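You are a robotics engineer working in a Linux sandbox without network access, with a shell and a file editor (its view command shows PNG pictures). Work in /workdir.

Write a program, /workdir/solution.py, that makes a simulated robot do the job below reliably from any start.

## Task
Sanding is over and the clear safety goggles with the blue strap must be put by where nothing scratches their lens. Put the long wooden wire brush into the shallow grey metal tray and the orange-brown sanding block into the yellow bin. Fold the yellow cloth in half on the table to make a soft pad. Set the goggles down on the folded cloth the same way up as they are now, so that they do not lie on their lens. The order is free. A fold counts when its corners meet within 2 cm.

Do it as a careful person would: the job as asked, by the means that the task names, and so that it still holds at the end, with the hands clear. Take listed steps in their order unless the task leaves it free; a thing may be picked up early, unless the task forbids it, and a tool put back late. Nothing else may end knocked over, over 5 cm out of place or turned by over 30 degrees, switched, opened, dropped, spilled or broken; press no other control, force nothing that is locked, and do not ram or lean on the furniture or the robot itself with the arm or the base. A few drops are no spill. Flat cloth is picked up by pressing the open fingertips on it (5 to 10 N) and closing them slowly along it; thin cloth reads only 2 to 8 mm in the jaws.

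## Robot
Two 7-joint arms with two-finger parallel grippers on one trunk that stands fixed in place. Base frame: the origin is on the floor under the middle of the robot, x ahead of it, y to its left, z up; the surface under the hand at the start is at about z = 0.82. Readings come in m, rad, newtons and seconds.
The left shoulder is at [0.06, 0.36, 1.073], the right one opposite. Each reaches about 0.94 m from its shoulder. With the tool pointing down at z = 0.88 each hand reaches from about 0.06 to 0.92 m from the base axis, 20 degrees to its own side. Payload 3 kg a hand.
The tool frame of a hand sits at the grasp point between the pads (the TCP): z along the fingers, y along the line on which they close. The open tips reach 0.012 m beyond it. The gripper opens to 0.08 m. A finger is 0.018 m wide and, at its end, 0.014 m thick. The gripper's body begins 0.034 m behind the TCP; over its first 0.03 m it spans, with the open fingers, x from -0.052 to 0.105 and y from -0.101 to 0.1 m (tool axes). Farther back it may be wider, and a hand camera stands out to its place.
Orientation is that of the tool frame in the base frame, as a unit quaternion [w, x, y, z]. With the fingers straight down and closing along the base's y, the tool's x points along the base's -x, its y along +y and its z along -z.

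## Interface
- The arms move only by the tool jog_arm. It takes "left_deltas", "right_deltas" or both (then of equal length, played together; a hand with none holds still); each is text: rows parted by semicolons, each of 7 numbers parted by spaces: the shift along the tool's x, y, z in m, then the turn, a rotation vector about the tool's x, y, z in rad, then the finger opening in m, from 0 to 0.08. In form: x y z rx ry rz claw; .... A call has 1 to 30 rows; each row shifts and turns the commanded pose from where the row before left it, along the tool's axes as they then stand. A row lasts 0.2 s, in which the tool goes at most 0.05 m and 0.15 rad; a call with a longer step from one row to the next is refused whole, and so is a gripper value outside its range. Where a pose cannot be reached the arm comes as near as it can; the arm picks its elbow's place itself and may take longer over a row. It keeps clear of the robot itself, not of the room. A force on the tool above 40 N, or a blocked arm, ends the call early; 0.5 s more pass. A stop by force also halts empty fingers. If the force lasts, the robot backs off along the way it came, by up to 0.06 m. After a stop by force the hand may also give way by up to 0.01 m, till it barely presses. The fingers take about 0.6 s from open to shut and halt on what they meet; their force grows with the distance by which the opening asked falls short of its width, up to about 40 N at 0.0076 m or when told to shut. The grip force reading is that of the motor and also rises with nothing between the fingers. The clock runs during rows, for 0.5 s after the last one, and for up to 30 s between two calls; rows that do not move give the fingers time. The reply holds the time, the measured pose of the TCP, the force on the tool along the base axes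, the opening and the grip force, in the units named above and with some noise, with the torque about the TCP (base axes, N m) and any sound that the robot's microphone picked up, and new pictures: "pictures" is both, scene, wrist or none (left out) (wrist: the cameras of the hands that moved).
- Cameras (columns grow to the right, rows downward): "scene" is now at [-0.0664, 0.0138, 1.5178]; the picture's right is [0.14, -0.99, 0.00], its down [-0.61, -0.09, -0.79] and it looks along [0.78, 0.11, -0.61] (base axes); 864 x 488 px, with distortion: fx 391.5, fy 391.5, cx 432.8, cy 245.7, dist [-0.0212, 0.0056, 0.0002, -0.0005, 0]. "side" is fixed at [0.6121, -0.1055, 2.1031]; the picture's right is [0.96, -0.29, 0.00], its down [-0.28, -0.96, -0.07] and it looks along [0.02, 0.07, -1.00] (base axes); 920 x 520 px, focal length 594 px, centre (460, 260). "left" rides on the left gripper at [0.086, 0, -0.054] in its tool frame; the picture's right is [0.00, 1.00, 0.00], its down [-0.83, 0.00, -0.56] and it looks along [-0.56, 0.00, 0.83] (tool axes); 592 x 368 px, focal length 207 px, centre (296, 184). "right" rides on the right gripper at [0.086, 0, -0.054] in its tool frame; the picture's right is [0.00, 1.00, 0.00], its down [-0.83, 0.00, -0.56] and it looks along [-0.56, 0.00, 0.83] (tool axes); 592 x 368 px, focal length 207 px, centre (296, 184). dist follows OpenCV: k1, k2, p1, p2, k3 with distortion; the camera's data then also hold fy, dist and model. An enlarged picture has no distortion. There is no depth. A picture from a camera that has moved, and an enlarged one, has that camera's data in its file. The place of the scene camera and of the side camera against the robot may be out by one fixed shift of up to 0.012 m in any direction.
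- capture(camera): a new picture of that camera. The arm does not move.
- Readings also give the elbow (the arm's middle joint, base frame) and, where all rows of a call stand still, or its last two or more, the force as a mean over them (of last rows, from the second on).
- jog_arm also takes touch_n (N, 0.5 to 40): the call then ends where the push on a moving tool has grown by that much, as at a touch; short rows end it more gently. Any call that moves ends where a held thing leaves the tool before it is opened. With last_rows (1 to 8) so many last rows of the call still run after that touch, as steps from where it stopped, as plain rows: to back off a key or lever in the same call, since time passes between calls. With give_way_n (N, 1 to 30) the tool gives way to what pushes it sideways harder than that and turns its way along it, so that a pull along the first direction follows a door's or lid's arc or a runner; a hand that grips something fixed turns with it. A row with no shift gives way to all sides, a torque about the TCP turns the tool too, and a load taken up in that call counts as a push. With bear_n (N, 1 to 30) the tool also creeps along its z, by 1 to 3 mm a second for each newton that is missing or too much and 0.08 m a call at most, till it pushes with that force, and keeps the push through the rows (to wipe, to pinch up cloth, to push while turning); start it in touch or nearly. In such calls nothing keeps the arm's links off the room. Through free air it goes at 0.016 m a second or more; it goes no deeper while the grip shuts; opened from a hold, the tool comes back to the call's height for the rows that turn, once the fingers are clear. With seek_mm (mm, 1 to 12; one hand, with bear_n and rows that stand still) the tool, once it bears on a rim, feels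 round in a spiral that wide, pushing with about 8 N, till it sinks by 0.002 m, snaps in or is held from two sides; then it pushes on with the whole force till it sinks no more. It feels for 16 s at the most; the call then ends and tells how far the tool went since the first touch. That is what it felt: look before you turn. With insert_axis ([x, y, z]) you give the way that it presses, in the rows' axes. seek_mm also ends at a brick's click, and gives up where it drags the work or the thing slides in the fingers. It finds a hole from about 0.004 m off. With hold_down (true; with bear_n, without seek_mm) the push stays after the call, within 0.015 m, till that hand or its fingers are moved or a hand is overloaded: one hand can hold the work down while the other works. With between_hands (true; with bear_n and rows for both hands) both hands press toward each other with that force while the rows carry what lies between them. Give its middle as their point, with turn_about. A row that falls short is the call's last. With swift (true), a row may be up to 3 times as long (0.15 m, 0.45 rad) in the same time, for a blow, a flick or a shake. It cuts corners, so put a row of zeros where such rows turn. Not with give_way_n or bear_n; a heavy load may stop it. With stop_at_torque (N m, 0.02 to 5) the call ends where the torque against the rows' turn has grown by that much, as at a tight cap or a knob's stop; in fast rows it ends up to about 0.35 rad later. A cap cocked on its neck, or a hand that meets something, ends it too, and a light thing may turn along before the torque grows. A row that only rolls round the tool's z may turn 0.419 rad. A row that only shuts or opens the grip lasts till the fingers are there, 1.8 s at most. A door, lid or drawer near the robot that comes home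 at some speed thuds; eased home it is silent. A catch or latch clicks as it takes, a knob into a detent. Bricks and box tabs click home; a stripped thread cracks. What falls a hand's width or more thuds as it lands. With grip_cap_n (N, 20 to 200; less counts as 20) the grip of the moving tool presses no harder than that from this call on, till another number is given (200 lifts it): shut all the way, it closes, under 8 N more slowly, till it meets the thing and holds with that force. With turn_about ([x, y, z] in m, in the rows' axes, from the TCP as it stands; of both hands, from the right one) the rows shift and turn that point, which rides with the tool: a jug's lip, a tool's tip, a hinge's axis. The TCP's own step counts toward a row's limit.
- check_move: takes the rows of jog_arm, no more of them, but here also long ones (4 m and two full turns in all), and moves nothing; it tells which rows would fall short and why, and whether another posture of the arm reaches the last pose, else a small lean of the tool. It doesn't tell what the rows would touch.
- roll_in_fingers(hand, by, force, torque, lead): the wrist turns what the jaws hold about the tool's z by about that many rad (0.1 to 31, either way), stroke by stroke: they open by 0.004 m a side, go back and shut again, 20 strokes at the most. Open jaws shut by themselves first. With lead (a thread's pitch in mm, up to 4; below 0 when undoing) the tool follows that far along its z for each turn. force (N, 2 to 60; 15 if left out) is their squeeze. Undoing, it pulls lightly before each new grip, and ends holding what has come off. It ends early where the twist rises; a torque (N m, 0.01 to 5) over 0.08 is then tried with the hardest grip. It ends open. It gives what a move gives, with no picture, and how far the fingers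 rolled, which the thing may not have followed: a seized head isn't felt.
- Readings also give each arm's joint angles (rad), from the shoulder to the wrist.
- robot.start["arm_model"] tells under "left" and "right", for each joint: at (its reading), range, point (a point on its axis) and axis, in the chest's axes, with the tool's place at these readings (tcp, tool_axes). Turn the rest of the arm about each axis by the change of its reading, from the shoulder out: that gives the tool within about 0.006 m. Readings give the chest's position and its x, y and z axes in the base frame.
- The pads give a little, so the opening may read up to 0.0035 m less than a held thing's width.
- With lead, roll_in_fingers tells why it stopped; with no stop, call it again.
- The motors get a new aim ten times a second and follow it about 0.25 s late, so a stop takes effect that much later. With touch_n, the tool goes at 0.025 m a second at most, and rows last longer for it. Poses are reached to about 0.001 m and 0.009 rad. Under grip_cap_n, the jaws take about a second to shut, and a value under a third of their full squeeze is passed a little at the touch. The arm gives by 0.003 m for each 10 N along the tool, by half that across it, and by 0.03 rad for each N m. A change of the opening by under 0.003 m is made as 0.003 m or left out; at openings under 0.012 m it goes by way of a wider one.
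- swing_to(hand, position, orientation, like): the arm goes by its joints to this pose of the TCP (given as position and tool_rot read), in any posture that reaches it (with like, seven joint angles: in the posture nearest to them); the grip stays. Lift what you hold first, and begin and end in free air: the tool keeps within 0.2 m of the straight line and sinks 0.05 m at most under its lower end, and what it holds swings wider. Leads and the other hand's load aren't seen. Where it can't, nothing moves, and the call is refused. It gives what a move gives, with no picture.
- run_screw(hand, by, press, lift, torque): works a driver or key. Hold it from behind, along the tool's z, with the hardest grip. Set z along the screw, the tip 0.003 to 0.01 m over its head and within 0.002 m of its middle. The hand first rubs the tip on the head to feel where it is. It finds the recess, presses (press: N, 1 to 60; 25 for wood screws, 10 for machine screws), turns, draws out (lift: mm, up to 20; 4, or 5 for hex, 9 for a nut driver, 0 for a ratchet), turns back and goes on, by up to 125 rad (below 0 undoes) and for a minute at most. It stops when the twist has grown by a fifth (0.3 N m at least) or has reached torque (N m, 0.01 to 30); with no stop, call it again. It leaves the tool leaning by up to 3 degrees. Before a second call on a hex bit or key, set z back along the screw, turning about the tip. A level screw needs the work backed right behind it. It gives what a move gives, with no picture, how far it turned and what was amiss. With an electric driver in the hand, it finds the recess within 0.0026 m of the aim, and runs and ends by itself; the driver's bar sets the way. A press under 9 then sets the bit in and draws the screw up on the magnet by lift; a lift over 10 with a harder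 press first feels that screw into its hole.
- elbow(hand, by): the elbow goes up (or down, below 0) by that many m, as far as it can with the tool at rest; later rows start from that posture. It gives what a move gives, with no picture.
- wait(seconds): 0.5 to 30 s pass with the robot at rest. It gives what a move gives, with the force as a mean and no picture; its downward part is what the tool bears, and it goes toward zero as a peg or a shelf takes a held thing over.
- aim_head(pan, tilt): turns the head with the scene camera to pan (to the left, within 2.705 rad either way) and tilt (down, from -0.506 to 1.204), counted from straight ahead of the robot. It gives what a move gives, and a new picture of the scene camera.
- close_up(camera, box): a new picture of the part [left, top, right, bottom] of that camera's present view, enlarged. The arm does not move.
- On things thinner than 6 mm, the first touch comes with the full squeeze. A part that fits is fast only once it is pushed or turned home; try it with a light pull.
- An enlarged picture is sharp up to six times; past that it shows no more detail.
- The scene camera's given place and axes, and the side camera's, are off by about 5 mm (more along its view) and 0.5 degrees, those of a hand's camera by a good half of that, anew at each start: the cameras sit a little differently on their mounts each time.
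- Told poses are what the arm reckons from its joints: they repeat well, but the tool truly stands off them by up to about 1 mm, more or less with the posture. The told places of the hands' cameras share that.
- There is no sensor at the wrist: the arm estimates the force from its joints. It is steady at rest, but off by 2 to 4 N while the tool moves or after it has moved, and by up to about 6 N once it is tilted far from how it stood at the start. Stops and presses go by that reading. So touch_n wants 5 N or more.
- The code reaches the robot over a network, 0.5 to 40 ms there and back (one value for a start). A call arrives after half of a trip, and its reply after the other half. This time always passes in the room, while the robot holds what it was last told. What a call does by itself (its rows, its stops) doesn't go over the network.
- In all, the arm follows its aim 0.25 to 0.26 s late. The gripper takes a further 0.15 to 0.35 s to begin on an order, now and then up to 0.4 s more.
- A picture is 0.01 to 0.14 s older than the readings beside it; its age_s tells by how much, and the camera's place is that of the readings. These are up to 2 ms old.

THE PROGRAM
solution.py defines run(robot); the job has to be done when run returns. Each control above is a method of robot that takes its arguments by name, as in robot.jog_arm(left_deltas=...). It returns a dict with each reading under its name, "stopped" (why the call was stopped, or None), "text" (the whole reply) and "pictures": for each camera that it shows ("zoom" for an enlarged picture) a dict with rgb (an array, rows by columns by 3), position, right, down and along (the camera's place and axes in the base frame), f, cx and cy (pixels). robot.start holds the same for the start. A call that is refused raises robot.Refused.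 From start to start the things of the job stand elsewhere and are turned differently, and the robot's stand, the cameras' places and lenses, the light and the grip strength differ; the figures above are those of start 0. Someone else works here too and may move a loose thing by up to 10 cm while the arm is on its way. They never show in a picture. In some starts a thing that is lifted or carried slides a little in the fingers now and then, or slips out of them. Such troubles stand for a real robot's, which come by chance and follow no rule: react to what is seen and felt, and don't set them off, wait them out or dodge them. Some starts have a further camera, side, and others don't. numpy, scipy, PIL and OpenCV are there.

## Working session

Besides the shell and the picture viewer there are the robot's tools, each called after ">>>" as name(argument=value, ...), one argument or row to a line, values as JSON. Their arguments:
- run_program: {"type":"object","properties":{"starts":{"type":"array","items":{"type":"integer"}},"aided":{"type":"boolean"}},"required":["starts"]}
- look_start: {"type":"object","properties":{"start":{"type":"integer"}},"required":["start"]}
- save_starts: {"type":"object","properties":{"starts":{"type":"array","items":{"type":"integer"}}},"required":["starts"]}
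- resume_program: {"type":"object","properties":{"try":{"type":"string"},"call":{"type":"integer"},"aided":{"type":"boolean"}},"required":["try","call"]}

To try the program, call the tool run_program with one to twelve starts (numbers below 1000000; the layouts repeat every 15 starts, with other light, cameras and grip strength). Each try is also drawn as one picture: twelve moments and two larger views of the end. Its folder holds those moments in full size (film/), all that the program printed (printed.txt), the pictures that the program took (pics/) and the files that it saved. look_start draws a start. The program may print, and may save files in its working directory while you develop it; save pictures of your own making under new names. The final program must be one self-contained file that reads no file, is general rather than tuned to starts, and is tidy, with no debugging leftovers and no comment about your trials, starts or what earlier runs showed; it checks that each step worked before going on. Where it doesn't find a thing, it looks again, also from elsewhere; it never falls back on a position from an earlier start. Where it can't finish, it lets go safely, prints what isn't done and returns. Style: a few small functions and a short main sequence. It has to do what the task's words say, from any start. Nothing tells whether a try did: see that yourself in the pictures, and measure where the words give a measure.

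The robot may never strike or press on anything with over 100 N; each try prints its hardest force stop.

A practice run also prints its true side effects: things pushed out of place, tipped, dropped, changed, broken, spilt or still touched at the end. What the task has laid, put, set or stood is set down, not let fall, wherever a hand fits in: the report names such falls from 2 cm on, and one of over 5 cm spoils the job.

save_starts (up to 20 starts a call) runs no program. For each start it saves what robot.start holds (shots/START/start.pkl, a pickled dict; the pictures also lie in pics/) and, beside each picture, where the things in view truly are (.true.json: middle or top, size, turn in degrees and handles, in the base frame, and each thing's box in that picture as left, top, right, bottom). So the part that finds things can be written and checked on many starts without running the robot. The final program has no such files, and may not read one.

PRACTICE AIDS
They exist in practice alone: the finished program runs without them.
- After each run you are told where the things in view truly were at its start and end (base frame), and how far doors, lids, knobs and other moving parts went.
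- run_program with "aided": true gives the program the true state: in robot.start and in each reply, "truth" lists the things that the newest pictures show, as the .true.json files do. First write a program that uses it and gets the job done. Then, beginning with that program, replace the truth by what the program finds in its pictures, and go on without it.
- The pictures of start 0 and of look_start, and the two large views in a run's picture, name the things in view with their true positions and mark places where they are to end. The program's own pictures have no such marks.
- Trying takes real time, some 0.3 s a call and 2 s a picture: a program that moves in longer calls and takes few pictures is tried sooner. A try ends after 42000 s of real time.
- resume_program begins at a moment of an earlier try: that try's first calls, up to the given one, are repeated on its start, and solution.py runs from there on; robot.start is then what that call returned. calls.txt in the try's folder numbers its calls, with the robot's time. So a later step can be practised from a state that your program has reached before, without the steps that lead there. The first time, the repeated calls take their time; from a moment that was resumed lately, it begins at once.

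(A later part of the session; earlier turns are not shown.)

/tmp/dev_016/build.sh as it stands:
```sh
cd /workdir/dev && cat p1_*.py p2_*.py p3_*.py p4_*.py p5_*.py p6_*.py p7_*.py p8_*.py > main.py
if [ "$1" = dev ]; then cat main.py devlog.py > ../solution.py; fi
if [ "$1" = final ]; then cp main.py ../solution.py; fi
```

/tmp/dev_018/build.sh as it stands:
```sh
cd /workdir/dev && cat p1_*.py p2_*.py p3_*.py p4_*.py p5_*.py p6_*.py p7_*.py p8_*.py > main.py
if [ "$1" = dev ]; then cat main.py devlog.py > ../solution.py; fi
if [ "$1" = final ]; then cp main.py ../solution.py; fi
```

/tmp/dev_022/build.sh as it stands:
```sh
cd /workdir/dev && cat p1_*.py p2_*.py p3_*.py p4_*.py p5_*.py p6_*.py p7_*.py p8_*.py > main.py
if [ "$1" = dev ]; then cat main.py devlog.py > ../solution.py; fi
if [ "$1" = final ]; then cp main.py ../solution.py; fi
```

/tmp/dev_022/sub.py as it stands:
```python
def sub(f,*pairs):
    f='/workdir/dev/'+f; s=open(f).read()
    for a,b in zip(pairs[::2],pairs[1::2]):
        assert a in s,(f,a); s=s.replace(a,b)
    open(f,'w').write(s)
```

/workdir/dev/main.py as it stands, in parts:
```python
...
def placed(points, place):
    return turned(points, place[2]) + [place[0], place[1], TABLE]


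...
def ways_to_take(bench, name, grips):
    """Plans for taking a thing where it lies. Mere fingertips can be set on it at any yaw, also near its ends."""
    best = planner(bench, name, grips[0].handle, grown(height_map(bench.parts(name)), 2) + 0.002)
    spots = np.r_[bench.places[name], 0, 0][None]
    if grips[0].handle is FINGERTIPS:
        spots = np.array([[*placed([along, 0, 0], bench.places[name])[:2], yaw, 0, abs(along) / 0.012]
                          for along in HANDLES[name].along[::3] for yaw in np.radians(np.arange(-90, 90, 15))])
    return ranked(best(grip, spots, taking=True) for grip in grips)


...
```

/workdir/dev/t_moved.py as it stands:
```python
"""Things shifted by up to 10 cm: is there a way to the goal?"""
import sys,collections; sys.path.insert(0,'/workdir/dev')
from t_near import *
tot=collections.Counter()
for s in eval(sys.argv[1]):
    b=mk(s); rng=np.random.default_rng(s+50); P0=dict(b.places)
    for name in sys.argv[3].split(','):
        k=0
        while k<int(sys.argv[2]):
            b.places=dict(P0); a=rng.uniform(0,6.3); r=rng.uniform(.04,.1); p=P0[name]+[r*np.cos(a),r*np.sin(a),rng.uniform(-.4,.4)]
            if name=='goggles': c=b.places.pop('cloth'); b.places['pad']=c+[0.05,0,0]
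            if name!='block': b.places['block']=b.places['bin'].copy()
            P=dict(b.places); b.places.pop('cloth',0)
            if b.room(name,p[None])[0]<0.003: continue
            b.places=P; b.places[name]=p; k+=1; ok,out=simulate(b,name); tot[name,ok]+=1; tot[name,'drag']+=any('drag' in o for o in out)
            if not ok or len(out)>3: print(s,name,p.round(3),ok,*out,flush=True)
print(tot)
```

```bash
cd /workdir; cat dev/p5_bench.py dev/p7_cloth.py dev/p8_main.py
```

```text
# ---------------------------------------------------------------- the bench

WATCH = {"left": (0.44, 0.56, 1.2, -0.6, 0, 0), "right": (0.44, -0.62, 1.2, 0.6, 0, 0)}
SURVEY = ({"left": (0.44, 0.24, 1.22, 0, 0, -0.17), "right": (0.46, -0.27, 1.22, 0, 0, -0.17)},
          {"left": (0.7, 0.27, 1.15, 0, 0, 0), "right": (0.72, -0.28, 1.15, 0, 0, 0)},
          {"left": (0.42, 0.08, 1.12, 0.6, 0, 0), "right": (0.58, -0.55, 1.15, 0.9, 0, 0)})
MAP_X = MAP_CORNER[0] + MAP_CELL * np.arange(MAP_SIZE[0])


def coloured_cells(views, *colours):
    """The map's cells that show one of these colours."""
    return np.any([view.from_above(view.likeness(colour), MAP_CORNER, MAP_SIZE, TABLE, MAP_CELL) > 0.5
                   for view in views for colour in colours], 0)


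def far_edge_of(views):
    """The bench's far edge, which shows against the yellow cabinet behind it."""
    cells = np.uint8(coloured_cells(views, "yellow", "deep yellow", "blue"))
    cells = cv2.morphologyEx(cells, cv2.MORPH_CLOSE, np.ones((7, 7)))
    rows = cells[cells[:, MAP_X > 1.12].mean(1) > 0.6]
    if len(rows) < 20:
        return None
    return np.percentile([MAP_X[(row == 0) & (MAP_X < 1.12)].max() for row in rows], 30)


class Bench:
    """What is known of the things on the bench, and the looks that keep it up to date."""

    def __init__(self, robot):
        self.robot, self.arms = robot, Arms(robot)
        self.grey = {hand: grey_of(robot.start["pictures"][hand]) for hand in HANDS}
        self.places, self.shapes = {}, dict(SHAPES)
        self.held, self.unsettled, self.failed = {}, set(), []
        self.far_edge, self.fixtures, self.fold_gap = None, None, None

    def view(self, hand):
        hiding = []
        for each in HANDS:
            pose = self.arms.pose(each)
            parts = [BODY] + fingers(self.arms.width(each)) + (self.held[each].parts if each in self.held else [])
            parts += [] if each == hand else [NECK] + FITTINGS
            hiding += [pose[:3] + part @ axes_of(pose).T for part in parts]
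        return View(self.robot.capture(camera=hand)["pictures"][hand], self.grey[hand], hiding)

    def loose(self):
        return [name for name in self.places if name not in [load.name for load in self.held.values()]]

    def parts(self, name):
        return [placed(part, self.places[name]) for part in self.shapes[name].solid]

    def sight(self, name, views, near=None):
        """The best fit in these views, near a place or else anywhere on the bench."""
        areas = [(np.array([self.far_edge - 0.3, view.eye[1], 0]), 0.34) if near is None else (near, 0.12)
                 for view in views]
        fits = []
        for shapes in ([SHAPES[name]], TOPPLED.get(name, [])):
            if all(fit.quality < 0.6 for fit in fits):
                fits += [locate(view, shape, *area, self.far_edge)
                         for shape in shapes for view, area in zip(views, areas)]
        return max(fits, key=lambda fit: fit.quality)

    def find(self, name, views, anywhere=False):
        """Finds a thing near its last place, or anywhere. Tells whether it was seen."""
        if not anywhere and name not in self.places:
            return False
        fit = self.sight(name, views, self.sight(name, views).place if anywhere else self.places[name])
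        if fit.quality > fit.shape.least_fit:
            self.places[name], self.shapes[name] = fit.place, fit.shape
        return fit.quality > fit.shape.least_fit

    def follow(self, name, views):
        """Like find, for poorer views: the place only changes if the thing has clearly been moved."""
        fit = self.sight(name, views, self.places[name])
        moved = np.linalg.norm(fit.place[:2] - self.places[name][:2]) > 0.025
        seen = fit.quality > fit.shape.least_fit + 0.15 * moved
        if seen and moved:
            self.places[name], self.shapes[name] = fit.place, fit.shape
        return seen

    def look(self, hand, names):
        """Looks for things with this hand's camera, and for those that it misses with the other one."""
        views = [self.view(hand)]
        for name in self.loose():
            if name not in names and np.linalg.norm(self.places[name][:2] - self.arms.pose(hand)[:2]) < 0.25:
                self.follow(name, views)
        missed = [name for name in names if not self.find(name, views)]
        views = missed and [self.view(OTHER[hand])]
        return all([self.follow(name, views) for name in missed])

    def survey(self, names, from_nearer=False):
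        """Looks over the whole bench, from other places too while one of these things stays unseen."""
        self.arms.travel(SURVEY[0])
        self.arms.relax()
        for stations in SURVEY[1:] + SURVEY[:1] if from_nearer else SURVEY:
            self.arms.travel(stations)
            views = [self.view(hand) for hand in HANDS]
            self.far_edge = self.far_edge or far_edge_of(views)
            if self.far_edge:
                for name in set(self.loose()) - set(names):
                    self.follow(name, views)
                known = len(self.places)
                names = [name for name in names
                         if not (self.find(name, views) or self.find(name, views, anywhere=True))]
                if len(self.places) > known:
                    self.map_fixtures(views)
                if not names:
                    return
        raise Trouble("cannot see the " + " or the ".join(names or ["bench"]))

    def map_fixtures(self, views):
        """Maps the other coloured things, the bench's front lip and the wall behind it."""
        known = sum(view.outline([np.vstack(SHAPES[name].solid)], place, MAP_CORNER, MAP_SIZE, TABLE, MAP_CELL, 0.02)
                    for view in views for name, place in self.places.items())
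        others = np.uint8(coloured_cells(views, "bright yellow", "blue") & (known == 0))
        others = cv2.morphologyEx(others, cv2.MORPH_OPEN, np.ones((9, 9)))
        self.fixtures = np.float32(TABLE + 0.042 * others * (MAP_X < self.far_edge - 0.02))
        self.fixtures[:, MAP_X < self.far_edge - 0.597] = TABLE + 0.066
        self.fixtures[:, MAP_X > self.far_edge + 0.072] = 2

    def maps(self, rooms, name=None):
        """Heights that the hand has to stay above: one map for each room left round all but the named thing."""
        parts = [part for other in self.loose() if other not in (name, "cloth", "pad") for part in self.parts(other)]
        others = np.maximum(height_map(parts), self.fixtures)
        widened = (grown(others + (others > TABLE + 0.01) * np.float32(room / 2), round(room / MAP_CELL))
                   for room in rooms)
        return [np.maximum(heights, TABLE + 0.003) for heights in widened]

    def room(self, name, places):
        """How far the thing would be from all others and from the far edge, at each of these places."""
        taken = np.uint8((self.fixtures > TABLE + 0.01) | (MAP_X > self.far_edge))
        for other in set(self.places) - {name}:
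            fill(taken, (np.vstack(self.parts(other))[:, :2] - MAP_CORNER) / MAP_CELL)
        room = cv2.distanceTransform(1 - taken, cv2.DIST_L2, 5) - cv2.distanceTransform(taken, cv2.DIST_L2, 5)
        rim = np.unique(box_points(self.shapes[name]) @ [1, 1j, 0])
        rims = places[:, :1] + 1j * places[:, 1:2] + np.exp(1j * places[:, 2:]) * rim
        return MAP_CELL * room[map_cells(np.dstack([rims.real, rims.imag]))].min(1)

    def free_spots(self, name, hand):
        """Bare places on the bench to put a thing by, cheapest where it is near and well in this hand's reach."""
        sideways = [place[1] for place in self.places.values()]
        places = combos(np.arange(self.far_edge - 0.55, self.far_edge - 0.05, 0.02),
                        np.arange(min(sideways), max(sideways), 0.02), np.radians(np.arange(0, 360, 30)))
        room = self.room(name, places)
        spots = as_spots(places, room, hand)[room > 0.012]
        spots[:, 4] += np.linalg.norm(spots[:, :2] - self.places[name][:2], axis=1) / 0.1
        return cheapest_spots(spots, 800)




# ---------------------------------------------------------------- folding

# The pinched middle line's way as (forward, up): lifted till both halves hang, then laid down as it is drawn away.
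LIFT = np.array([(0, 0.145), (-0.11, 0.145)])
LAY_DOWN = np.array([(-0.09, 0.125), (-0.03, 0.104), (0.03, 0.064), (0.075, 0.03), (0.09, 0.024)])
PINCH, PINCHED = 0.06, (0.0012, 0.0068)


def cloth_corners(view, place, side):
    """The far and the near corner on one side of the cloth."""
    corner, size = place[:2] - 0.22, (440, 440)
    yellow = np.uint8(view.from_above(view.likeness("yellow"), corner, size, TABLE + 0.001) > 0.4)
    around = view.outline(CLOTH, place, corner, size, TABLE, 0.001, 0.03)
    points = corner + 0.001 * np.argwhere(cv2.morphologyEx(yellow, cv2.MORPH_OPEN, np.ones((3, 3))) & around)[:, ::-1]
    if not len(points):
        raise Trouble("the cloth is not seen from above")
    ways = turned([(1, side, 0), (-1, side, 0)], wrapped(place[2], np.pi / 2))[:, :2]
    return points[np.argmax(points @ ways.T, axis=0)]


def pinch_poses(middles, inset):
    """Poses for pinching a little inside the middles of the two side edges, with the cameras outward."""
    across = (middles["left"] - middles["right"]) / np.linalg.norm(middles["left"] - middles["right"])
    yaw = np.arctan2(across[1], across[0]) - np.pi / 2
    return {hand: np.r_[middles[hand] - side * inset[hand] * across, TABLE + 0.001, yaw - side * np.pi / 2, 0, 0]
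            for hand, side in SIDE.items()}


def along(poses, way):
    """Both hands' paths for a way of (forward, up) points."""
    yaw = poses["left"][3] + np.pi / 2
    shifts = np.array([[ahead * np.cos(yaw), ahead * np.sin(yaw), up, 0, 0, 0] for ahead, up in way])
    return {hand: pose + shifts for hand, pose in poses.items()}


def plan_fold(bench, middles):
    """The pinching poses and the way to lay the cloth down that keep the hands off its neighbours."""
    maps, points = bench.maps([0.008]), hand_points(PINCH)
    options = itertools.product((0, 0.015, 0.03, 0.045), (0, 0.015, 0.03), (0, -0.03, 0.03, -0.06, -0.09))
    for left, right, shift in sorted(options, key=lambda option: 4 * option[0] + 4 * option[1] + abs(option[2])):
        poses, lay_down = pinch_poses(middles, {"left": 0.025 + left, "right": 0.025 + right}), LAY_DOWN + [shift, 0]
        paths = along(poses, [(0, 0.013), *lay_down])
        if left + right < 0.05 and all(rises(hand, paths[hand], points, maps).max() < 0.003 for hand in HANDS):
            return poses, lay_down
    raise Trouble("something stands too near the cloth")


def hover_over_cloth(bench):
    """Hovers over both side edges of the cloth and gives their middles."""
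    place = bench.places["cloth"]
    rough = {hand: placed([0, 0.13 * SIDE[hand], 0], [*place[:2], wrapped(place[2], np.pi / 2)])[:2] for hand in HANDS}
    hover = {hand: pose + HOVER * 1.2 for hand, pose in pinch_poses(rough, dict.fromkeys(HANDS, 0.025)).items()}
    bench.arms.claw.update(dict.fromkeys(HANDS, PINCH))
    bench.arms.travel(hover)
    corners = {hand: cloth_corners(bench.view(hand), place, SIDE[hand]) for hand in HANDS}
    if any(np.linalg.norm(corners[hand].mean(0) - rough[hand]) > 0.026 for hand in HANDS):
        raise Trouble("the cloth is not where it was")
    return {hand: corners[hand].mean(0) for hand in HANDS}


def stroke(arms, start, end):
    """Slides the fingers of both hands along the cloth while they press on it. A slight roll paces the rows."""
    openings = np.linspace(start, end, 11)[1:]
    rows = [[0, 0, 0, 0, 0, 0.003 * (-1) ** row, opening] for row, opening in enumerate(openings)]
    arms.jog(dict.fromkeys(HANDS, rows + [[0] * 6 + [end]]), bear_n=8, grip_cap_n=200)
    arms.claw.update(dict.fromkeys(HANDS, end))


def evenly_pinched(bench, hand):
    """Whether the jaws hold cloth, with as much of it before them as behind them."""
    pose = bench.arms.pose(hand)
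    ends = (cloth_corners(bench.view(hand), bench.places["cloth"], SIDE[hand]) - pose[:2]) @ axes_of(pose)[:2, 1]
    return PINCHED[0] < bench.arms.width(hand) < PINCHED[1] and abs(ends.sum()) < 0.016


def pinch(bench, poses):
    """Pinches the middle line. After a poor pinch, it smooths the cloth out again."""
    arms = bench.arms
    arms.go(along(poses, [(0, 0.15), (0, 0.09)]))
    arms.move(along(poses, [(0, 0.016)]), 0.005, touch_n=8)
    if any(arms.pose(hand)[2] > TABLE + 0.021 for hand in HANDS):
        raise Trouble("a hand met something on its way down to the cloth")
    arms.jog(dict.fromkeys(HANDS, [[0] * 6 + [PINCH]] * 5), bear_n=8)
    stroke(arms, PINCH, 0)
    if not all([evenly_pinched(bench, hand) for hand in HANDS]):
        stroke(arms, 0, PINCH)
        raise Trouble("the pinch was uneven")


def lay_double(bench, poses, lay_down):
    """Lifts the pinched cloth and lays it down as a pad, whose size tells the gap between its corners."""
    arms = bench.arms
    arms.go(along(poses, LIFT + [(0, 0), (lay_down[0, 0] - LAY_DOWN[0, 0], 0)]), 0.015)
    arms.jog(dict.fromkeys(HANDS, [[0] * 7] * 2))
    arms.go(along(poses, lay_down), 0.012)
    arms.grip(dict.fromkeys(HANDS, 0.05))
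    arms.go(along(poses, [(lay_down[-1, 0], 0.16)]), 0.03)
    left, right = (cloth_corners(bench.view(hand), bench.places["cloth"], SIDE[hand]) for hand in HANDS)
    widths = np.linalg.norm([left[0] - left[1], right[0] - right[1]], axis=1)
    lengths, across = np.linalg.norm(left - right, axis=1), (left - right).sum(0)
    bench.fold_gap = max(2 * (widths.max() - 0.13), lengths.max() - 0.26)
    bench.places["pad"] = np.r_[(left + right).mean(0) / 2, np.arctan2(-across[0], across[1])]
    del bench.places["cloth"]


def fold(bench):
    """Folds the cloth with both hands, unless that has been done."""
    for _ in range(3):
        if bench.fold_gap is None:
            try:
                bench.survey(["cloth"])
                poses, lay_down = plan_fold(bench, hover_over_cloth(bench))
                pinch(bench, poses)
                lay_double(bench, poses, lay_down)
            except Trouble as trouble:
                print(f"cloth: {trouble}")
                let_go(bench)
    if bench.fold_gap is None or bench.fold_gap > 0.02:
        raise Trouble("it could not be pinched" if bench.fold_gap is None else "its corners do not meet")


# ---------------------------------------------------------------- the job

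def attempt(bench, step, *arguments):
    """Runs a step. If it fails, lets go and gives the reason."""
    try:
        step(bench, *arguments)
    except Trouble as trouble:
        let_go(bench)
        return trouble


def run(robot):
    bench = Bench(robot)
    attempt(bench, Bench.survey, ["cloth", "bin", "tray", "block", "brush", "goggles"])
    for _ in range(2):  # the second round only redoes what is not seen to be done
        troubles = {"block into the bin": attempt(bench, put_away, "block"),
                    "brush into the tray": attempt(bench, put_away, "brush"),
                    "folding the cloth": attempt(bench, fold),
                    "goggles onto the cloth": attempt(bench, put_away, "goggles")}
        attempt(bench, Bench.survey, [])
    undone = [f"{step} ({trouble})" for step, trouble in troubles.items() if trouble]
    print("Not done: " + "; ".join(undone) if undone else "All done.")
```

```bash
cd /workdir/dev; cat > /tmp/fix1.py <<'EOF'
import sys; sys.path.insert(0,'/workdir/dev')
from sub import sub
sub('p6_job.py',
'''        spots = np.array([[*placed([along, 0, 0], bench.places[name])[:2], yaw, 0, abs(along) / 0.012]
''',
'''        spots = np.array([[*placed([0.6 * along, 0, 0], bench.places[name])[:2], yaw, 0, abs(along) / 0.018]
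''',
"Mere fingertips can be set on it at any yaw, also near its ends.","Mere fingertips can be set on it at any yaw, also off its middle.")
EOF
python3 /tmp/fix1.py; sh build.sh; cd ..; grep -n "0.6 \* along" dev/main.py; (timeout 550 python3 dev/t_moved.py '[0,3]' 40 block | tail -12)
```

```text
746:        spots = np.array([[*placed([0.6 * along, 0, 0], bench.places[name])[:2], yaw, 0, abs(along) / 0.018]
Counter({('block', True): 80, ('block', 'drag'): 16})
```

```bash
cd /workdir; sh dev/build.sh final; cmp solution.py dev/main.py && echo same; awk 'length>120{print FILENAME": "FNR}' solution.py; python3 -m pyflakes solution.py 2>&1 | head; python3 - <<'EOF'
import re,ast
src=open('/workdir/solution.py').read()
t=ast.parse(src)
names=[]
for n in t.body:
    if isinstance(n,(ast.FunctionDef,ast.ClassDef)):
        names.append(n.name)
        if isinstance(n,ast.ClassDef):
            names+= [m.name for m in n.body if isinstance(m,ast.FunctionDef)]
    if isinstance(n,ast.Assign):
        for tg in n.targets:
            names+=[x.id for x in ast.walk(tg) if isinstance(x,ast.Name)]
print([n for n in names if len(re.findall(r'\b'+n+r'\b',src))<2])
print('triple blanks at',[src[:m.start()].count('\n')+1 for m in re.finditer(r'\n\n\n\n',src)])
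EOF
```

```text
same
python3.13: No module named pyflakes
['run']
triple blanks at [714]
```

```bash
cd /workdir; python3 - <<'EOF'
p='/workdir/dev/p5_bench.py'
s=open(p).read().rstrip('\n')+'\n'
open(p,'w').write(s)
EOF
sh dev/build.sh final; sed -n 708,720p solution.py; python3 -c "
import ast;ast.parse(open('/workdir/solution.py').read())"; wc -l solution.py; cp solution.py /tmp/solution_026.py; rm -rf /tmp/dev_026; cp -r dev /tmp/dev_026
```

```text
        sideways = [place[1] for place in self.places.values()]
        places = combos(np.arange(self.far_edge - 0.55, self.far_edge - 0.05, 0.02),
                        np.arange(min(sideways), max(sideways), 0.02), np.radians(np.arange(0, 360, 30)))
        room = self.room(name, places)
        spots = as_spots(places, room, hand)[room > 0.012]
        spots[:, 4] += np.linalg.norm(spots[:, :2] - self.places[name][:2], axis=1) / 0.1
        return cheapest_spots(spots, 800)


# ---------------------------------------------------------------- taking and putting

Load = namedtuple("Load", "name grip height parts points")

1101 solution.py
```

>>> run_program(
  starts=[215,216,217,218,219,220,221,222,223,224,225,226],
  aided=false,
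)

```text
start 215: the program ran to its end; ended at 216 s after 92 calls; force stops 0; side effects: none; picture: runs/026_start215/film.png
truly, at the start (base frame, m): wire brush middle [0.815, 0.205, 0.839], turned 26.0 degrees; silver plug tray top [0.57, -0.25, 0.824], turned 90.0 degrees; sanding block middle [0.775, 0.046, 0.837], turned -51.0 degrees; parts bin middle [0.766, -0.483, 0.87], turned -84.0 degrees; polishing cloth middle [0.549, 0.081, 0.821], its own corners [[0.682, -0.055, 0.821], [0.686, 0.205, 0.821], [0.423, 0.212, 0.821], [0.419, -0.048, 0.821]], 100% lying open; body repair table top top [0.66, -0.15, 0.82], turned 90.0 degrees; safety goggles middle [0.455, 0.379, 0.857], turned 147.0 degrees; plug tray middle [0.57, -0.25, 0.837], turned 90.0 degrees
truly, at the end (base frame, m): wire brush middle [0.563, -0.257, 0.843], turned -114.0 degrees; silver plug tray top [0.57, -0.25, 0.824], turned 90.0 degrees; sanding block middle [0.755, -0.489, 0.846], turned 97.0 degrees; parts bin middle [0.766, -0.483, 0.87], turned -84.0 degrees; polishing cloth middle [0.602, 0.079, 0.822], its own corners [[0.536, -0.051, 0.821], [0.548, 0.209, 0.821], [0.546, 0.208, 0.822], [0.541, -0.05, 0.823]], 58% lying open; body repair table top top [0.66, -0.15, 0.82], turned 90.0 degrees; safety goggles middle [0.602, 0.082, 0.859], turned -7.0 degrees; plug tray middle [0.57, -0.25, 0.837], turned 90.0 degrees
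truly, parts that move: diagnostic station print button slides from 0 (shut) to 5 (open) mm: -0 at the start, -0 to -0 on the way, -0 at the end
All done.

start 216: the program ran to its end; ended at 232 s after 103 calls; force stops 0; side effects: none; picture: runs/026_start216/film.png
truly, at the start (base frame, m): wire brush middle [0.933, 0.144, 0.839], turned -174.0 degrees; silver plug tray top [0.596, -0.3, 0.824], turned 90.0 degrees; sanding block middle [0.813, 0.016, 0.837], turned -146.0 degrees; parts bin middle [0.827, -0.309, 0.87], turned 41.0 degrees; polishing cloth middle [0.599, 0.032, 0.821], its own corners [[0.732, -0.105, 0.821], [0.736, 0.156, 0.821], [0.473, 0.163, 0.821], [0.469, -0.098, 0.821]], 100% lying open; body repair table top top [0.71, -0.2, 0.82], turned 90.0 degrees; safety goggles middle [0.51, 0.365, 0.857], turned 17.0 degrees; plug tray middle [0.596, -0.3, 0.837], turned 90.0 degrees; wheel weight middle [0.819, -0.369, 0.827], turned 29.0 degrees; wheel weight middle [0.852, -0.337, 0.827], turned 42.0 degrees
truly, at the end (base frame, m): wire brush middle [0.592, -0.302, 0.843], turned 113.0 degrees; silver plug tray top [0.596, -0.3, 0.824], turned 90.0 degrees; sanding block middle [0.84, -0.327, 0.847], turned -138.0 degrees; parts bin middle [0.827, -0.309, 0.87], turned 41.0 degrees; polishing cloth middle [0.652, 0.03, 0.822], its own corners [[0.585, -0.101, 0.821], [0.597, 0.159, 0.821], [0.596, 0.159, 0.823], [0.59, -0.099, 0.823]], 57% lying open; body repair table top top [0.71, -0.2, 0.82], turned 90.0 degrees; safety goggles middle [0.654, 0.033, 0.859], turned -2.0 degrees; plug tray middle [0.596, -0.3, 0.837], turned 90.0 degrees
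block: it slipped out of the jaws
brush: it slipped out of the jaws
All done.

start 217: the program ran to its end; ended at 169 s after 75 calls; force stops 0; side effects: none; picture: runs/026_start217/film.png
truly, at the start (base frame, m): wire brush middle [0.741, 0.141, 0.839], turned -73.0 degrees; silver plug tray top [0.45, -0.246, 0.824], turned 90.0 degrees; sanding block middle [0.618, -0.112, 0.837], turned 77.0 degrees; parts bin middle [0.829, -0.351, 0.87], turned 69.0 degrees; polishing cloth middle [0.499, 0.132, 0.821], its own corners [[0.632, -0.005, 0.821], [0.636, 0.256, 0.821], [0.373, 0.263, 0.821], [0.369, 0.002, 0.821]], 100% lying open; body repair table top top [0.61, -0.1, 0.82], turned 90.0 degrees; safety goggles middle [0.503, 0.469, 0.857], turned -156.0 degrees; plug tray middle [0.45, -0.246, 0.837], turned 90.0 degrees
truly, at the end (base frame, m): wire brush middle [0.451, -0.243, 0.843], turned -114.0 degrees; silver plug tray top [0.45, -0.246, 0.824], turned 90.0 degrees; sanding block middle [0.846, -0.36, 0.847], turned 67.0 degrees; parts bin middle [0.829, -0.351, 0.87], turned 69.0 degrees; polishing cloth middle [0.548, 0.132, 0.822], its own corners [[0.485, -0.001, 0.821], [0.491, 0.26, 0.821], [0.49, 0.261, 0.823], [0.488, 0.002, 0.823]], 56% lying open; body repair table top top [0.61, -0.1, 0.82], turned 90.0 degrees; safety goggles middle [0.547, 0.135, 0.859], turned -6.0 degrees; plug tray middle [0.45, -0.246, 0.837], turned 90.0 degrees
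All done.

start 218: the program ran to its end; ended at 170 s after 75 calls; force stops 0; side effects: none; picture: runs/026_start218/film.png
truly, at the start (base frame, m): wire brush middle [0.737, 0.155, 0.839], turned -39.0 degrees; silver plug tray top [0.581, -0.2, 0.824], turned 90.0 degrees; sanding block middle [0.743, -0.036, 0.837], turned -134.0 degrees; parts bin middle [0.784, -0.284, 0.87], turned -177.0 degrees; polishing cloth middle [0.499, 0.132, 0.821], its own corners [[0.632, -0.005, 0.821], [0.636, 0.256, 0.821], [0.373, 0.263, 0.821], [0.369, 0.002, 0.821]], 100% lying open; body repair table top top [0.61, -0.1, 0.82], turned 90.0 degrees; safety goggles middle [0.595, 0.431, 0.857], turned -178.0 degrees; plug tray middle [0.581, -0.2, 0.837], turned 90.0 degrees; wheel weight middle [0.774, -0.204, 0.827], turned -165.0 degrees; wheel weight middle [0.782, -0.246, 0.827], turned -176.0 degrees; wheel weight middle [0.825, -0.195, 0.827], turned -166.0 degrees; wheel weight middle [0.828, -0.241, 0.827], turned 172.0 degrees
truly, at the end (base frame, m): wire brush middle [0.579, -0.201, 0.843], turned -114.0 degrees; silver plug tray top [0.581, -0.2, 0.824], turned 90.0 degrees; sanding block middle [0.781, -0.261, 0.847], turned -175.0 degrees; parts bin middle [0.784, -0.284, 0.87], turned -177.0 degrees; polishing cloth middle [0.551, 0.133, 0.822], its own corners [[0.49, -0.002, 0.821], [0.491, 0.259, 0.821], [0.49, 0.26, 0.823], [0.493, 0.002, 0.823]], 56% lying open; body repair table top top [0.61, -0.1, 0.82], turned 90.0 degrees; safety goggles middle [0.553, 0.131, 0.859], turned -2.0 degrees; plug tray middle [0.581, -0.2, 0.837], turned 90.0 degrees
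All done.

start 219: the program ran to its end; ended at 259 s after 112 calls; force stops 0; side effects: none; picture: runs/026_start219/film.png
truly, at the start (base frame, m): wire brush middle [0.825, 0.185, 0.839], turned -8.0 degrees; silver plug tray top [0.571, -0.25, 0.824], turned 90.0 degrees; sanding block middle [0.789, 0.005, 0.837], turned 106.0 degrees; parts bin middle [0.796, -0.286, 0.87], turned -7.0 degrees; polishing cloth middle [0.499, 0.081, 0.821], its own corners [[0.632, -0.055, 0.821], [0.636, 0.205, 0.821], [0.373, 0.212, 0.821], [0.369, -0.048, 0.821]], 100% lying open; body repair table top top [0.61, -0.15, 0.82], turned 90.0 degrees; safety goggles middle [0.582, 0.337, 0.857], turned 168.0 degrees; plug tray middle [0.571, -0.25, 0.837], turned 90.0 degrees; felt pad middle [0.8, 0.48, 0.84], turned -180.0 degrees; wheel weight middle [0.745, -0.32, 0.827], turned -19.0 degrees; wheel weight middle [0.792, -0.324, 0.827], turned -6.0 degrees
truly, at the end (base frame, m): wire brush middle [0.57, -0.255, 0.843], turned -67.0 degrees; silver plug tray top [0.571, -0.25, 0.824], turned 90.0 degrees; sanding block middle [0.789, -0.286, 0.845], turned -8.0 degrees; parts bin middle [0.796, -0.286, 0.87], turned -7.0 degrees; polishing cloth middle [0.551, 0.082, 0.822], its own corners [[0.495, -0.054, 0.821], [0.489, 0.206, 0.821], [0.489, 0.21, 0.823], [0.497, -0.048, 0.823]], 56% lying open; body repair table top top [0.61, -0.15, 0.82], turned 90.0 degrees; safety goggles middle [0.552, 0.081, 0.86], turned 1.0 degrees; plug tray middle [0.571, -0.25, 0.837], turned 90.0 degrees
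block: the hand met something on its way down to the block
cloth: the pinch was uneven
All done.

start 220: the program ran to its end; ended at 195 s after 86 calls; force stops 0; side effects: none; picture: runs/026_start220/film.png
truly, at the start (base frame, m): wire brush middle [0.708, 0.034, 0.839], turned 92.0 degrees; silver plug tray top [0.45, -0.234, 0.824], turned 90.0 degrees; sanding block middle [0.656, -0.23, 0.837], turned 134.0 degrees; parts bin middle [0.826, -0.421, 0.87], turned -3.0 degrees; polishing cloth middle [0.499, 0.131, 0.821], its own corners [[0.632, -0.005, 0.821], [0.636, 0.255, 0.821], [0.373, 0.262, 0.821], [0.369, 0.002, 0.821]], 100% lying open; body repair table top top [0.61, -0.1, 0.82], turned 90.0 degrees; safety goggles middle [0.52, 0.484, 0.857], turned -177.0 degrees; plug tray middle [0.45, -0.234, 0.837], turned 90.0 degrees
truly, at the end (base frame, m): wire brush middle [0.448, -0.242, 0.843], turned 66.0 degrees; silver plug tray top [0.45, -0.234, 0.824], turned 90.0 degrees; sanding block middle [0.824, -0.443, 0.847], turned 177.0 degrees; parts bin middle [0.826, -0.421, 0.87], turned -3.0 degrees; polishing cloth middle [0.553, 0.132, 0.822], its own corners [[0.488, 0.0, 0.821], [0.497, 0.26, 0.821], [0.496, 0.261, 0.823], [0.493, 0.003, 0.823]], 57% lying open; body repair table top top [0.61, -0.1, 0.82], turned 90.0 degrees; safety goggles middle [0.557, 0.134, 0.859], turned -3.0 degrees; plug tray middle [0.45, -0.234, 0.837], turned 90.0 degrees
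brush: the hand met something on its way down to the brush
All done.

start 221: the program ran to its end; ended at 206 s after 89 calls; force stops 0; side effects: none; picture: runs/026_start221/film.png
truly, at the start (base frame, m): wire brush middle [0.891, 0.019, 0.839], turned -163.0 degrees; silver plug tray top [0.686, -0.4, 0.824], turned 90.0 degrees; sanding block middle [0.926, -0.196, 0.837], turned -177.0 degrees; parts bin middle [0.898, -0.417, 0.87], turned 92.0 degrees; polishing cloth middle [0.599, -0.069, 0.821], its own corners [[0.732, -0.205, 0.821], [0.736, 0.055, 0.821], [0.473, 0.062, 0.821], [0.469, -0.198, 0.821]], 100% lying open; body repair table top top [0.71, -0.3, 0.82], turned 90.0 degrees; safety goggles middle [0.64, 0.264, 0.857], turned -12.0 degrees; plug tray middle [0.686, -0.4, 0.837], turned 90.0 degrees
truly, at the end (base frame, m): wire brush middle [0.687, -0.399, 0.843], turned 90.0 degrees; silver plug tray top [0.686, -0.4, 0.824], turned 90.0 degrees; sanding block middle [0.914, -0.412, 0.846], turned 90.0 degrees; parts bin middle [0.898, -0.417, 0.87], turned 92.0 degrees; polishing cloth middle [0.647, -0.071, 0.822], its own corners [[0.584, -0.204, 0.821], [0.587, 0.056, 0.821], [0.588, 0.057, 0.823], [0.589, -0.201, 0.823]], 56% lying open; body repair table top top [0.71, -0.3, 0.82], turned 90.0 degrees; safety goggles middle [0.646, -0.064, 0.859], turned 5.0 degrees
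All done.

start 222: the program ran to its end; ended at 196 s after 90 calls; force stops 0; side effects: none; picture: runs/026_start222/film.png
truly, at the start (base frame, m): wire brush middle [0.869, 0.199, 0.839], turned 98.0 degrees; silver plug tray top [0.5, -0.2, 0.824], turned 90.0 degrees; sanding block middle [0.774, 0.001, 0.837], turned -120.0 degrees; parts bin middle [0.731, -0.334, 0.87], turned -114.0 degrees; polishing cloth middle [0.499, 0.131, 0.821], its own corners [[0.632, -0.005, 0.821], [0.636, 0.255, 0.821], [0.373, 0.262, 0.821], [0.369, 0.002, 0.821]], 100% lying open; body repair table top top [0.61, -0.1, 0.82], turned 90.0 degrees; safety goggles middle [0.518, 0.402, 0.857], turned 141.0 degrees; plug tray middle [0.5, -0.2, 0.837], turned 90.0 degrees; felt pad middle [0.8, 0.53, 0.84], turned -180.0 degrees
truly, at the end (base frame, m): wire brush middle [0.499, -0.194, 0.843], turned 87.0 degrees; silver plug tray top [0.5, -0.2, 0.824], turned 90.0 degrees; sanding block middle [0.716, -0.329, 0.846], turned -113.0 degrees; parts bin middle [0.731, -0.334, 0.87], turned -114.0 degrees; polishing cloth middle [0.55, 0.131, 0.822], its own corners [[0.49, -0.003, 0.821], [0.49, 0.257, 0.821], [0.489, 0.259, 0.823], [0.494, 0.001, 0.823]], 56% lying open; body repair table top top [0.61, -0.1, 0.82], turned 90.0 degrees; safety goggles middle [0.552, 0.132, 0.86], turned 4.0 degrees; plug tray middle [0.5, -0.2, 0.837], turned 90.0 degrees; wheel weight middle [0.655, -0.307, 0.827], turned -101.0 degrees; wheel weight middle [0.67, -0.257, 0.827], turned -103.0 degrees
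All done.

start 223: the program ran to its end; ended at 225 s after 99 calls; force stops 0; side effects: none; picture: runs/026_start223/film.png
truly, at the start (base frame, m): wire brush middle [0.868, 0.238, 0.839], turned -14.0 degrees; silver plug tray top [0.5, -0.394, 0.824], turned 90.0 degrees; sanding block middle [0.908, -0.081, 0.837], turned -57.0 degrees; parts bin middle [0.88, -0.427, 0.87], turned 75.0 degrees; polishing cloth middle [0.549, -0.019, 0.821], its own corners [[0.682, -0.155, 0.821], [0.686, 0.105, 0.821], [0.423, 0.112, 0.821], [0.419, -0.148, 0.821]], 100% lying open; body repair table top top [0.66, -0.25, 0.82], turned 90.0 degrees; safety goggles middle [0.556, 0.281, 0.857], turned 139.0 degrees; plug tray middle [0.5, -0.394, 0.837], turned 90.0 degrees
truly, at the end (base frame, m): wire brush middle [0.506, -0.398, 0.843], turned -91.0 degrees; silver plug tray top [0.5, -0.394, 0.824], turned 90.0 degrees; sanding block middle [0.902, -0.437, 0.847], turned -105.0 degrees; parts bin middle [0.88, -0.427, 0.87], turned 75.0 degrees; polishing cloth middle [0.6, -0.019, 0.822], its own corners [[0.539, -0.153, 0.821], [0.541, 0.108, 0.821], [0.54, 0.109, 0.823], [0.543, -0.15, 0.823]], 57% lying open; body repair table top top [0.66, -0.25, 0.82], turned 90.0 degrees; safety goggles middle [0.602, -0.021, 0.86], turned 1.0 degrees; plug tray middle [0.5, -0.394, 0.837], turned 90.0 degrees
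block: it slipped out of the jaws
All done.

start 224: the program ran to its end; ended at 198 s after 87 calls; force stops 0; side effects: none; picture: runs/026_start224/film.png
truly, at the start (base frame, m): wire brush middle [0.892, 0.08, 0.839], turned -159.0 degrees; silver plug tray top [0.559, -0.35, 0.824], turned 90.0 degrees; sanding block middle [0.741, -0.166, 0.837], turned -83.0 degrees; parts bin middle [0.829, -0.418, 0.87], turned 156.0 degrees; polishing cloth middle [0.549, -0.018, 0.821], its own corners [[0.682, -0.155, 0.821], [0.686, 0.106, 0.821], [0.423, 0.113, 0.821], [0.419, -0.148, 0.821]], 100% lying open; body repair table top top [0.66, -0.25, 0.82], turned 90.0 degrees; safety goggles middle [0.521, 0.272, 0.857], turned -148.0 degrees; plug tray middle [0.559, -0.35, 0.837], turned 90.0 degrees; wheel weight middle [0.857, -0.342, 0.827], turned 168.0 degrees; wheel weight middle [0.844, -0.383, 0.827], turned 157.0 degrees; wheel weight middle [0.906, -0.357, 0.827], turned 167.0 degrees; wheel weight middle [0.887, -0.4, 0.827], turned 145.0 degrees
truly, at the end (base frame, m): wire brush middle [0.558, -0.348, 0.843], turned 90.0 degrees; silver plug tray top [0.559, -0.35, 0.824], turned 90.0 degrees; sanding block middle [0.84, -0.401, 0.846], turned -24.0 degrees; parts bin middle [0.829, -0.418, 0.87], turned 156.0 degrees; polishing cloth middle [0.599, -0.021, 0.822], its own corners [[0.538, -0.155, 0.821], [0.538, 0.106, 0.821], [0.538, 0.105, 0.823], [0.542, -0.152, 0.823]], 56% lying open; body repair table top top [0.66, -0.25, 0.82], turned 90.0 degrees; safety goggles middle [0.599, -0.02, 0.86], turned 7.0 degrees; plug tray middle [0.559, -0.35, 0.837], turned 90.0 degrees
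brush: the hand met something on its way down to the brush
All done.

start 225: the program ran to its end; ended at 336 s after 156 calls; force stops 0; side effects: none; picture: runs/026_start225/film.png
truly, at the start (base frame, m): wire brush middle [0.852, 0.223, 0.839], turned 51.0 degrees; silver plug tray top [0.644, -0.3, 0.824], turned 90.0 degrees; sanding block middle [0.88, -0.091, 0.837], turned -30.0 degrees; parts bin middle [0.896, -0.365, 0.87], turned -157.0 degrees; polishing cloth middle [0.599, 0.031, 0.821], its own corners [[0.732, -0.105, 0.821], [0.736, 0.155, 0.821], [0.473, 0.162, 0.821], [0.469, -0.098, 0.821]], 100% lying open; body repair table top top [0.71, -0.2, 0.82], turned 90.0 degrees; safety goggles middle [0.609, 0.33, 0.857], turned 111.0 degrees; plug tray middle [0.644, -0.3, 0.837], turned 90.0 degrees
truly, at the end (base frame, m): wire brush middle [0.634, -0.304, 0.843], turned -111.0 degrees; silver plug tray top [0.644, -0.3, 0.824], turned 90.0 degrees; sanding block middle [0.891, -0.348, 0.846], turned -156.0 degrees; parts bin middle [0.896, -0.365, 0.87], turned -157.0 degrees; polishing cloth middle [0.652, 0.034, 0.822], its own corners [[0.59, -0.1, 0.821], [0.593, 0.161, 0.821], [0.593, 0.162, 0.823], [0.594, -0.096, 0.823]], 55% lying open; body repair table top top [0.71, -0.2, 0.82], turned 90.0 degrees; safety goggles middle [0.655, 0.034, 0.859], turned -2.0 degrees; plug tray middle [0.644, -0.3, 0.837], turned 90.0 degrees
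block: something is in the way under the block
block: the hand met something on its way down to the block
brush: it slipped out of the jaws
All done.

start 226: the program ran to its end; ended at 222 s after 95 calls; force stops 0; side effects: none; picture: runs/026_start226/film.png
truly, at the start (base frame, m): wire brush middle [0.892, 0.23, 0.839], turned -37.0 degrees; silver plug tray top [0.665, -0.3, 0.824], turned 90.0 degrees; sanding block middle [0.83, 0.042, 0.837], turned 47.0 degrees; parts bin middle [0.888, -0.324, 0.87], turned 28.0 degrees; polishing cloth middle [0.599, 0.031, 0.821], its own corners [[0.732, -0.105, 0.821], [0.736, 0.155, 0.821], [0.473, 0.162, 0.821], [0.469, -0.098, 0.821]], 100% lying open; body repair table top top [0.71, -0.2, 0.82], turned 90.0 degrees; safety goggles middle [0.661, 0.373, 0.857], turned -26.0 degrees; plug tray middle [0.665, -0.3, 0.837], turned 90.0 degrees
truly, at the end (base frame, m): wire brush middle [0.664, -0.302, 0.843], turned 66.0 degrees; silver plug tray top [0.665, -0.3, 0.824], turned 90.0 degrees; sanding block middle [0.897, -0.331, 0.846], turned 26.0 degrees; parts bin middle [0.888, -0.324, 0.87], turned 28.0 degrees; polishing cloth middle [0.649, 0.031, 0.822], its own corners [[0.585, -0.102, 0.821], [0.59, 0.158, 0.821], [0.59, 0.158, 0.823], [0.59, -0.099, 0.823]], 56% lying open; body repair table top top [0.71, -0.2, 0.82], turned 90.0 degrees; safety goggles middle [0.651, 0.032, 0.86], turned -1.0 degrees; plug tray middle [0.665, -0.3, 0.837], turned 90.0 degrees
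brush: it slipped out of the jaws
All done.
```

```bash
cd /workdir; cmp solution.py /tmp/solution_026.py && echo "solution.py is the version that ran"; ls runs | grep 026; ls runs/026_start225 runs/026_start225/film; cat dev/mont.py; cat runs/026_start225/printed.txt
```

```text
solution.py is the version that ran
026_start215
026_start216
026_start217
026_start218
026_start219
026_start220
026_start221
026_start222
026_start223
026_start224
026_start225
026_start226
runs/026_start225:
calls.txt
film
film.png
pics
printed.txt
solution.py

runs/026_start225/film:
00_0s.png
01_41s.png
02_61s.png
03_77s.png
04_98s.png
05_122s.png
06_141s.png
07_169s.png
08_204s.png
09_245s.png
10_291s.png
11_336s.png
import sys,cv2,numpy as np,os
out=sys.argv[1]; cols=int(sys.argv[2]); w=int(sys.argv[3]); fs=sys.argv[4:]
ims=[]
for f in fs:
    im=cv2.imread(f); h=int(w*0.6)
    s=min(w/im.shape[1],h/im.shape[0]); im=cv2.resize(im,None,fx=s,fy=s,interpolation=cv2.INTER_AREA if s<1 else cv2.INTER_CUBIC)
    c=np.zeros((h,w,3),np.uint8); c[:im.shape[0],:im.shape[1]]=im[:h,:w]
    cv2.putText(c,os.path.basename(f)[:-4],(5,18),0,0.55,(0,0,255),2); ims.append(c)
while len(ims)%cols: ims.append(np.zeros_like(ims[0]))
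cv2.imwrite(out,np.vstack([np.hstack(ims[i:i+cols]) for i in range(0,len(ims),cols)]))
block: something is in the way under the block
block: the hand met something on its way down to the block
brush: it slipped out of the jaws
All done.
```

View /workdir/runs/026_start225/film.png

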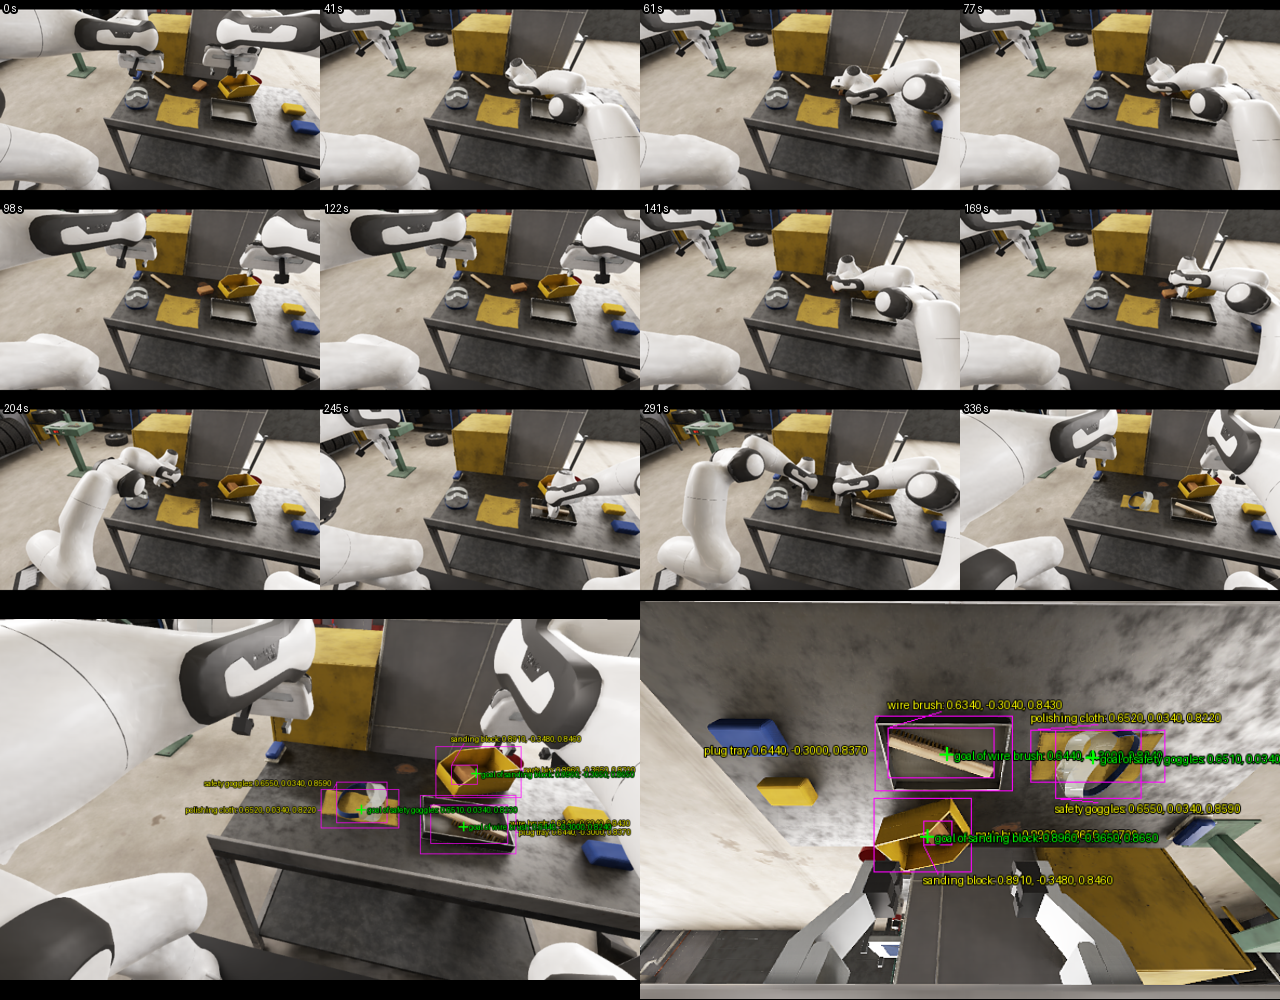

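```bash
cd /workdir; python3 - <<'EOF'
import cv2,numpy as np
ims=[]
for s in range(215,227):
    im=cv2.imread(f'runs/026_start{s}/film.png')[600:1000,640:1280].copy()
    cv2.putText(im,str(s),(5,22),0,0.8,(0,0,255),2); ims.append(im)
for k in range(2):
    part=ims[6*k:6*k+6]
    cv2.imwrite(f'/tmp/end026_{k}.png',np.vstack([np.hstack(part[i:i+2]) for i in range(0,6,2)]))
EOF
cut -c1-170 runs/026_start225/calls.txt | sed -n 1,75p
```

```text
1 1.6 s jog_arm
2 1.6 s capture
3 1.7 s capture
4 20.5 s jog_arm
5 24.3 s jog_arm
6 24.3 s capture
7 31.9 s jog_arm
8 34.6 s jog_arm
9 34.7 s capture
10 35.8 s jog_arm
11 41.1 s jog_arm
12 43.9 s jog_arm
13 45.7 s jog_arm
14 48.0 s jog_arm
15 49.1 s jog_arm
16 50.4 s jog_arm
17 51.5 s jog_arm
18 52.9 s jog_arm
19 54.3 s jog_arm
20 55.5 s jog_arm
21 56.5 s jog_arm
22 57.7 s jog_arm
23 59.2 s jog_arm
24 61.2 s jog_arm
25 62.4 s jog_arm
26 63.5 s jog_arm
27 64.7 s jog_arm
28 66.1 s jog_arm
29 67.0 s jog_arm
30 69.9 s jog_arm
31 71.1 s jog_arm
32 72.2 s jog_arm
33 73.4 s jog_arm
34 74.8 s jog_arm
35 76.2 s jog_arm
36 77.5 s jog_arm
37 78.6 s jog_arm
38 79.8 s jog_arm
39 81.2 s jog_arm
40 82.7 s jog_arm
41 83.9 s jog_arm
42 84.9 s jog_arm
43 86.0 s jog_arm
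44 87.4 s jog_arm
45 88.4 s jog_arm
46 89.5 s jog_arm
47 90.6 s jog_arm
48 92.5 s jog_arm
49 97.9 s jog_arm
50 97.9 s capture
51 98.0 s capture
52 104.3 s jog_arm
53 107.8 s jog_arm
54 107.8 s capture
55 109.1 s jog_arm
56 114.4 s jog_arm
57 115.5 s jog_arm
58 117.0 s jog_arm
59 118.9 s jog_arm
60 122.4 s jog_arm
61 122.4 s capture
62 122.5 s capture
63 130.3 s jog_arm
64 134.0 s jog_arm
65 134.0 s capture
66 135.1 s jog_arm
67 141.2 s jog_arm
68 143.1 s jog_arm
69 144.6 s jog_arm
70 148.9 s jog_arm
71 150.8 s jog_arm
72 150.9 s capture
73 158.3 s jog_arm
74 158.4 s capture
75 160.8 s jog_arm
```

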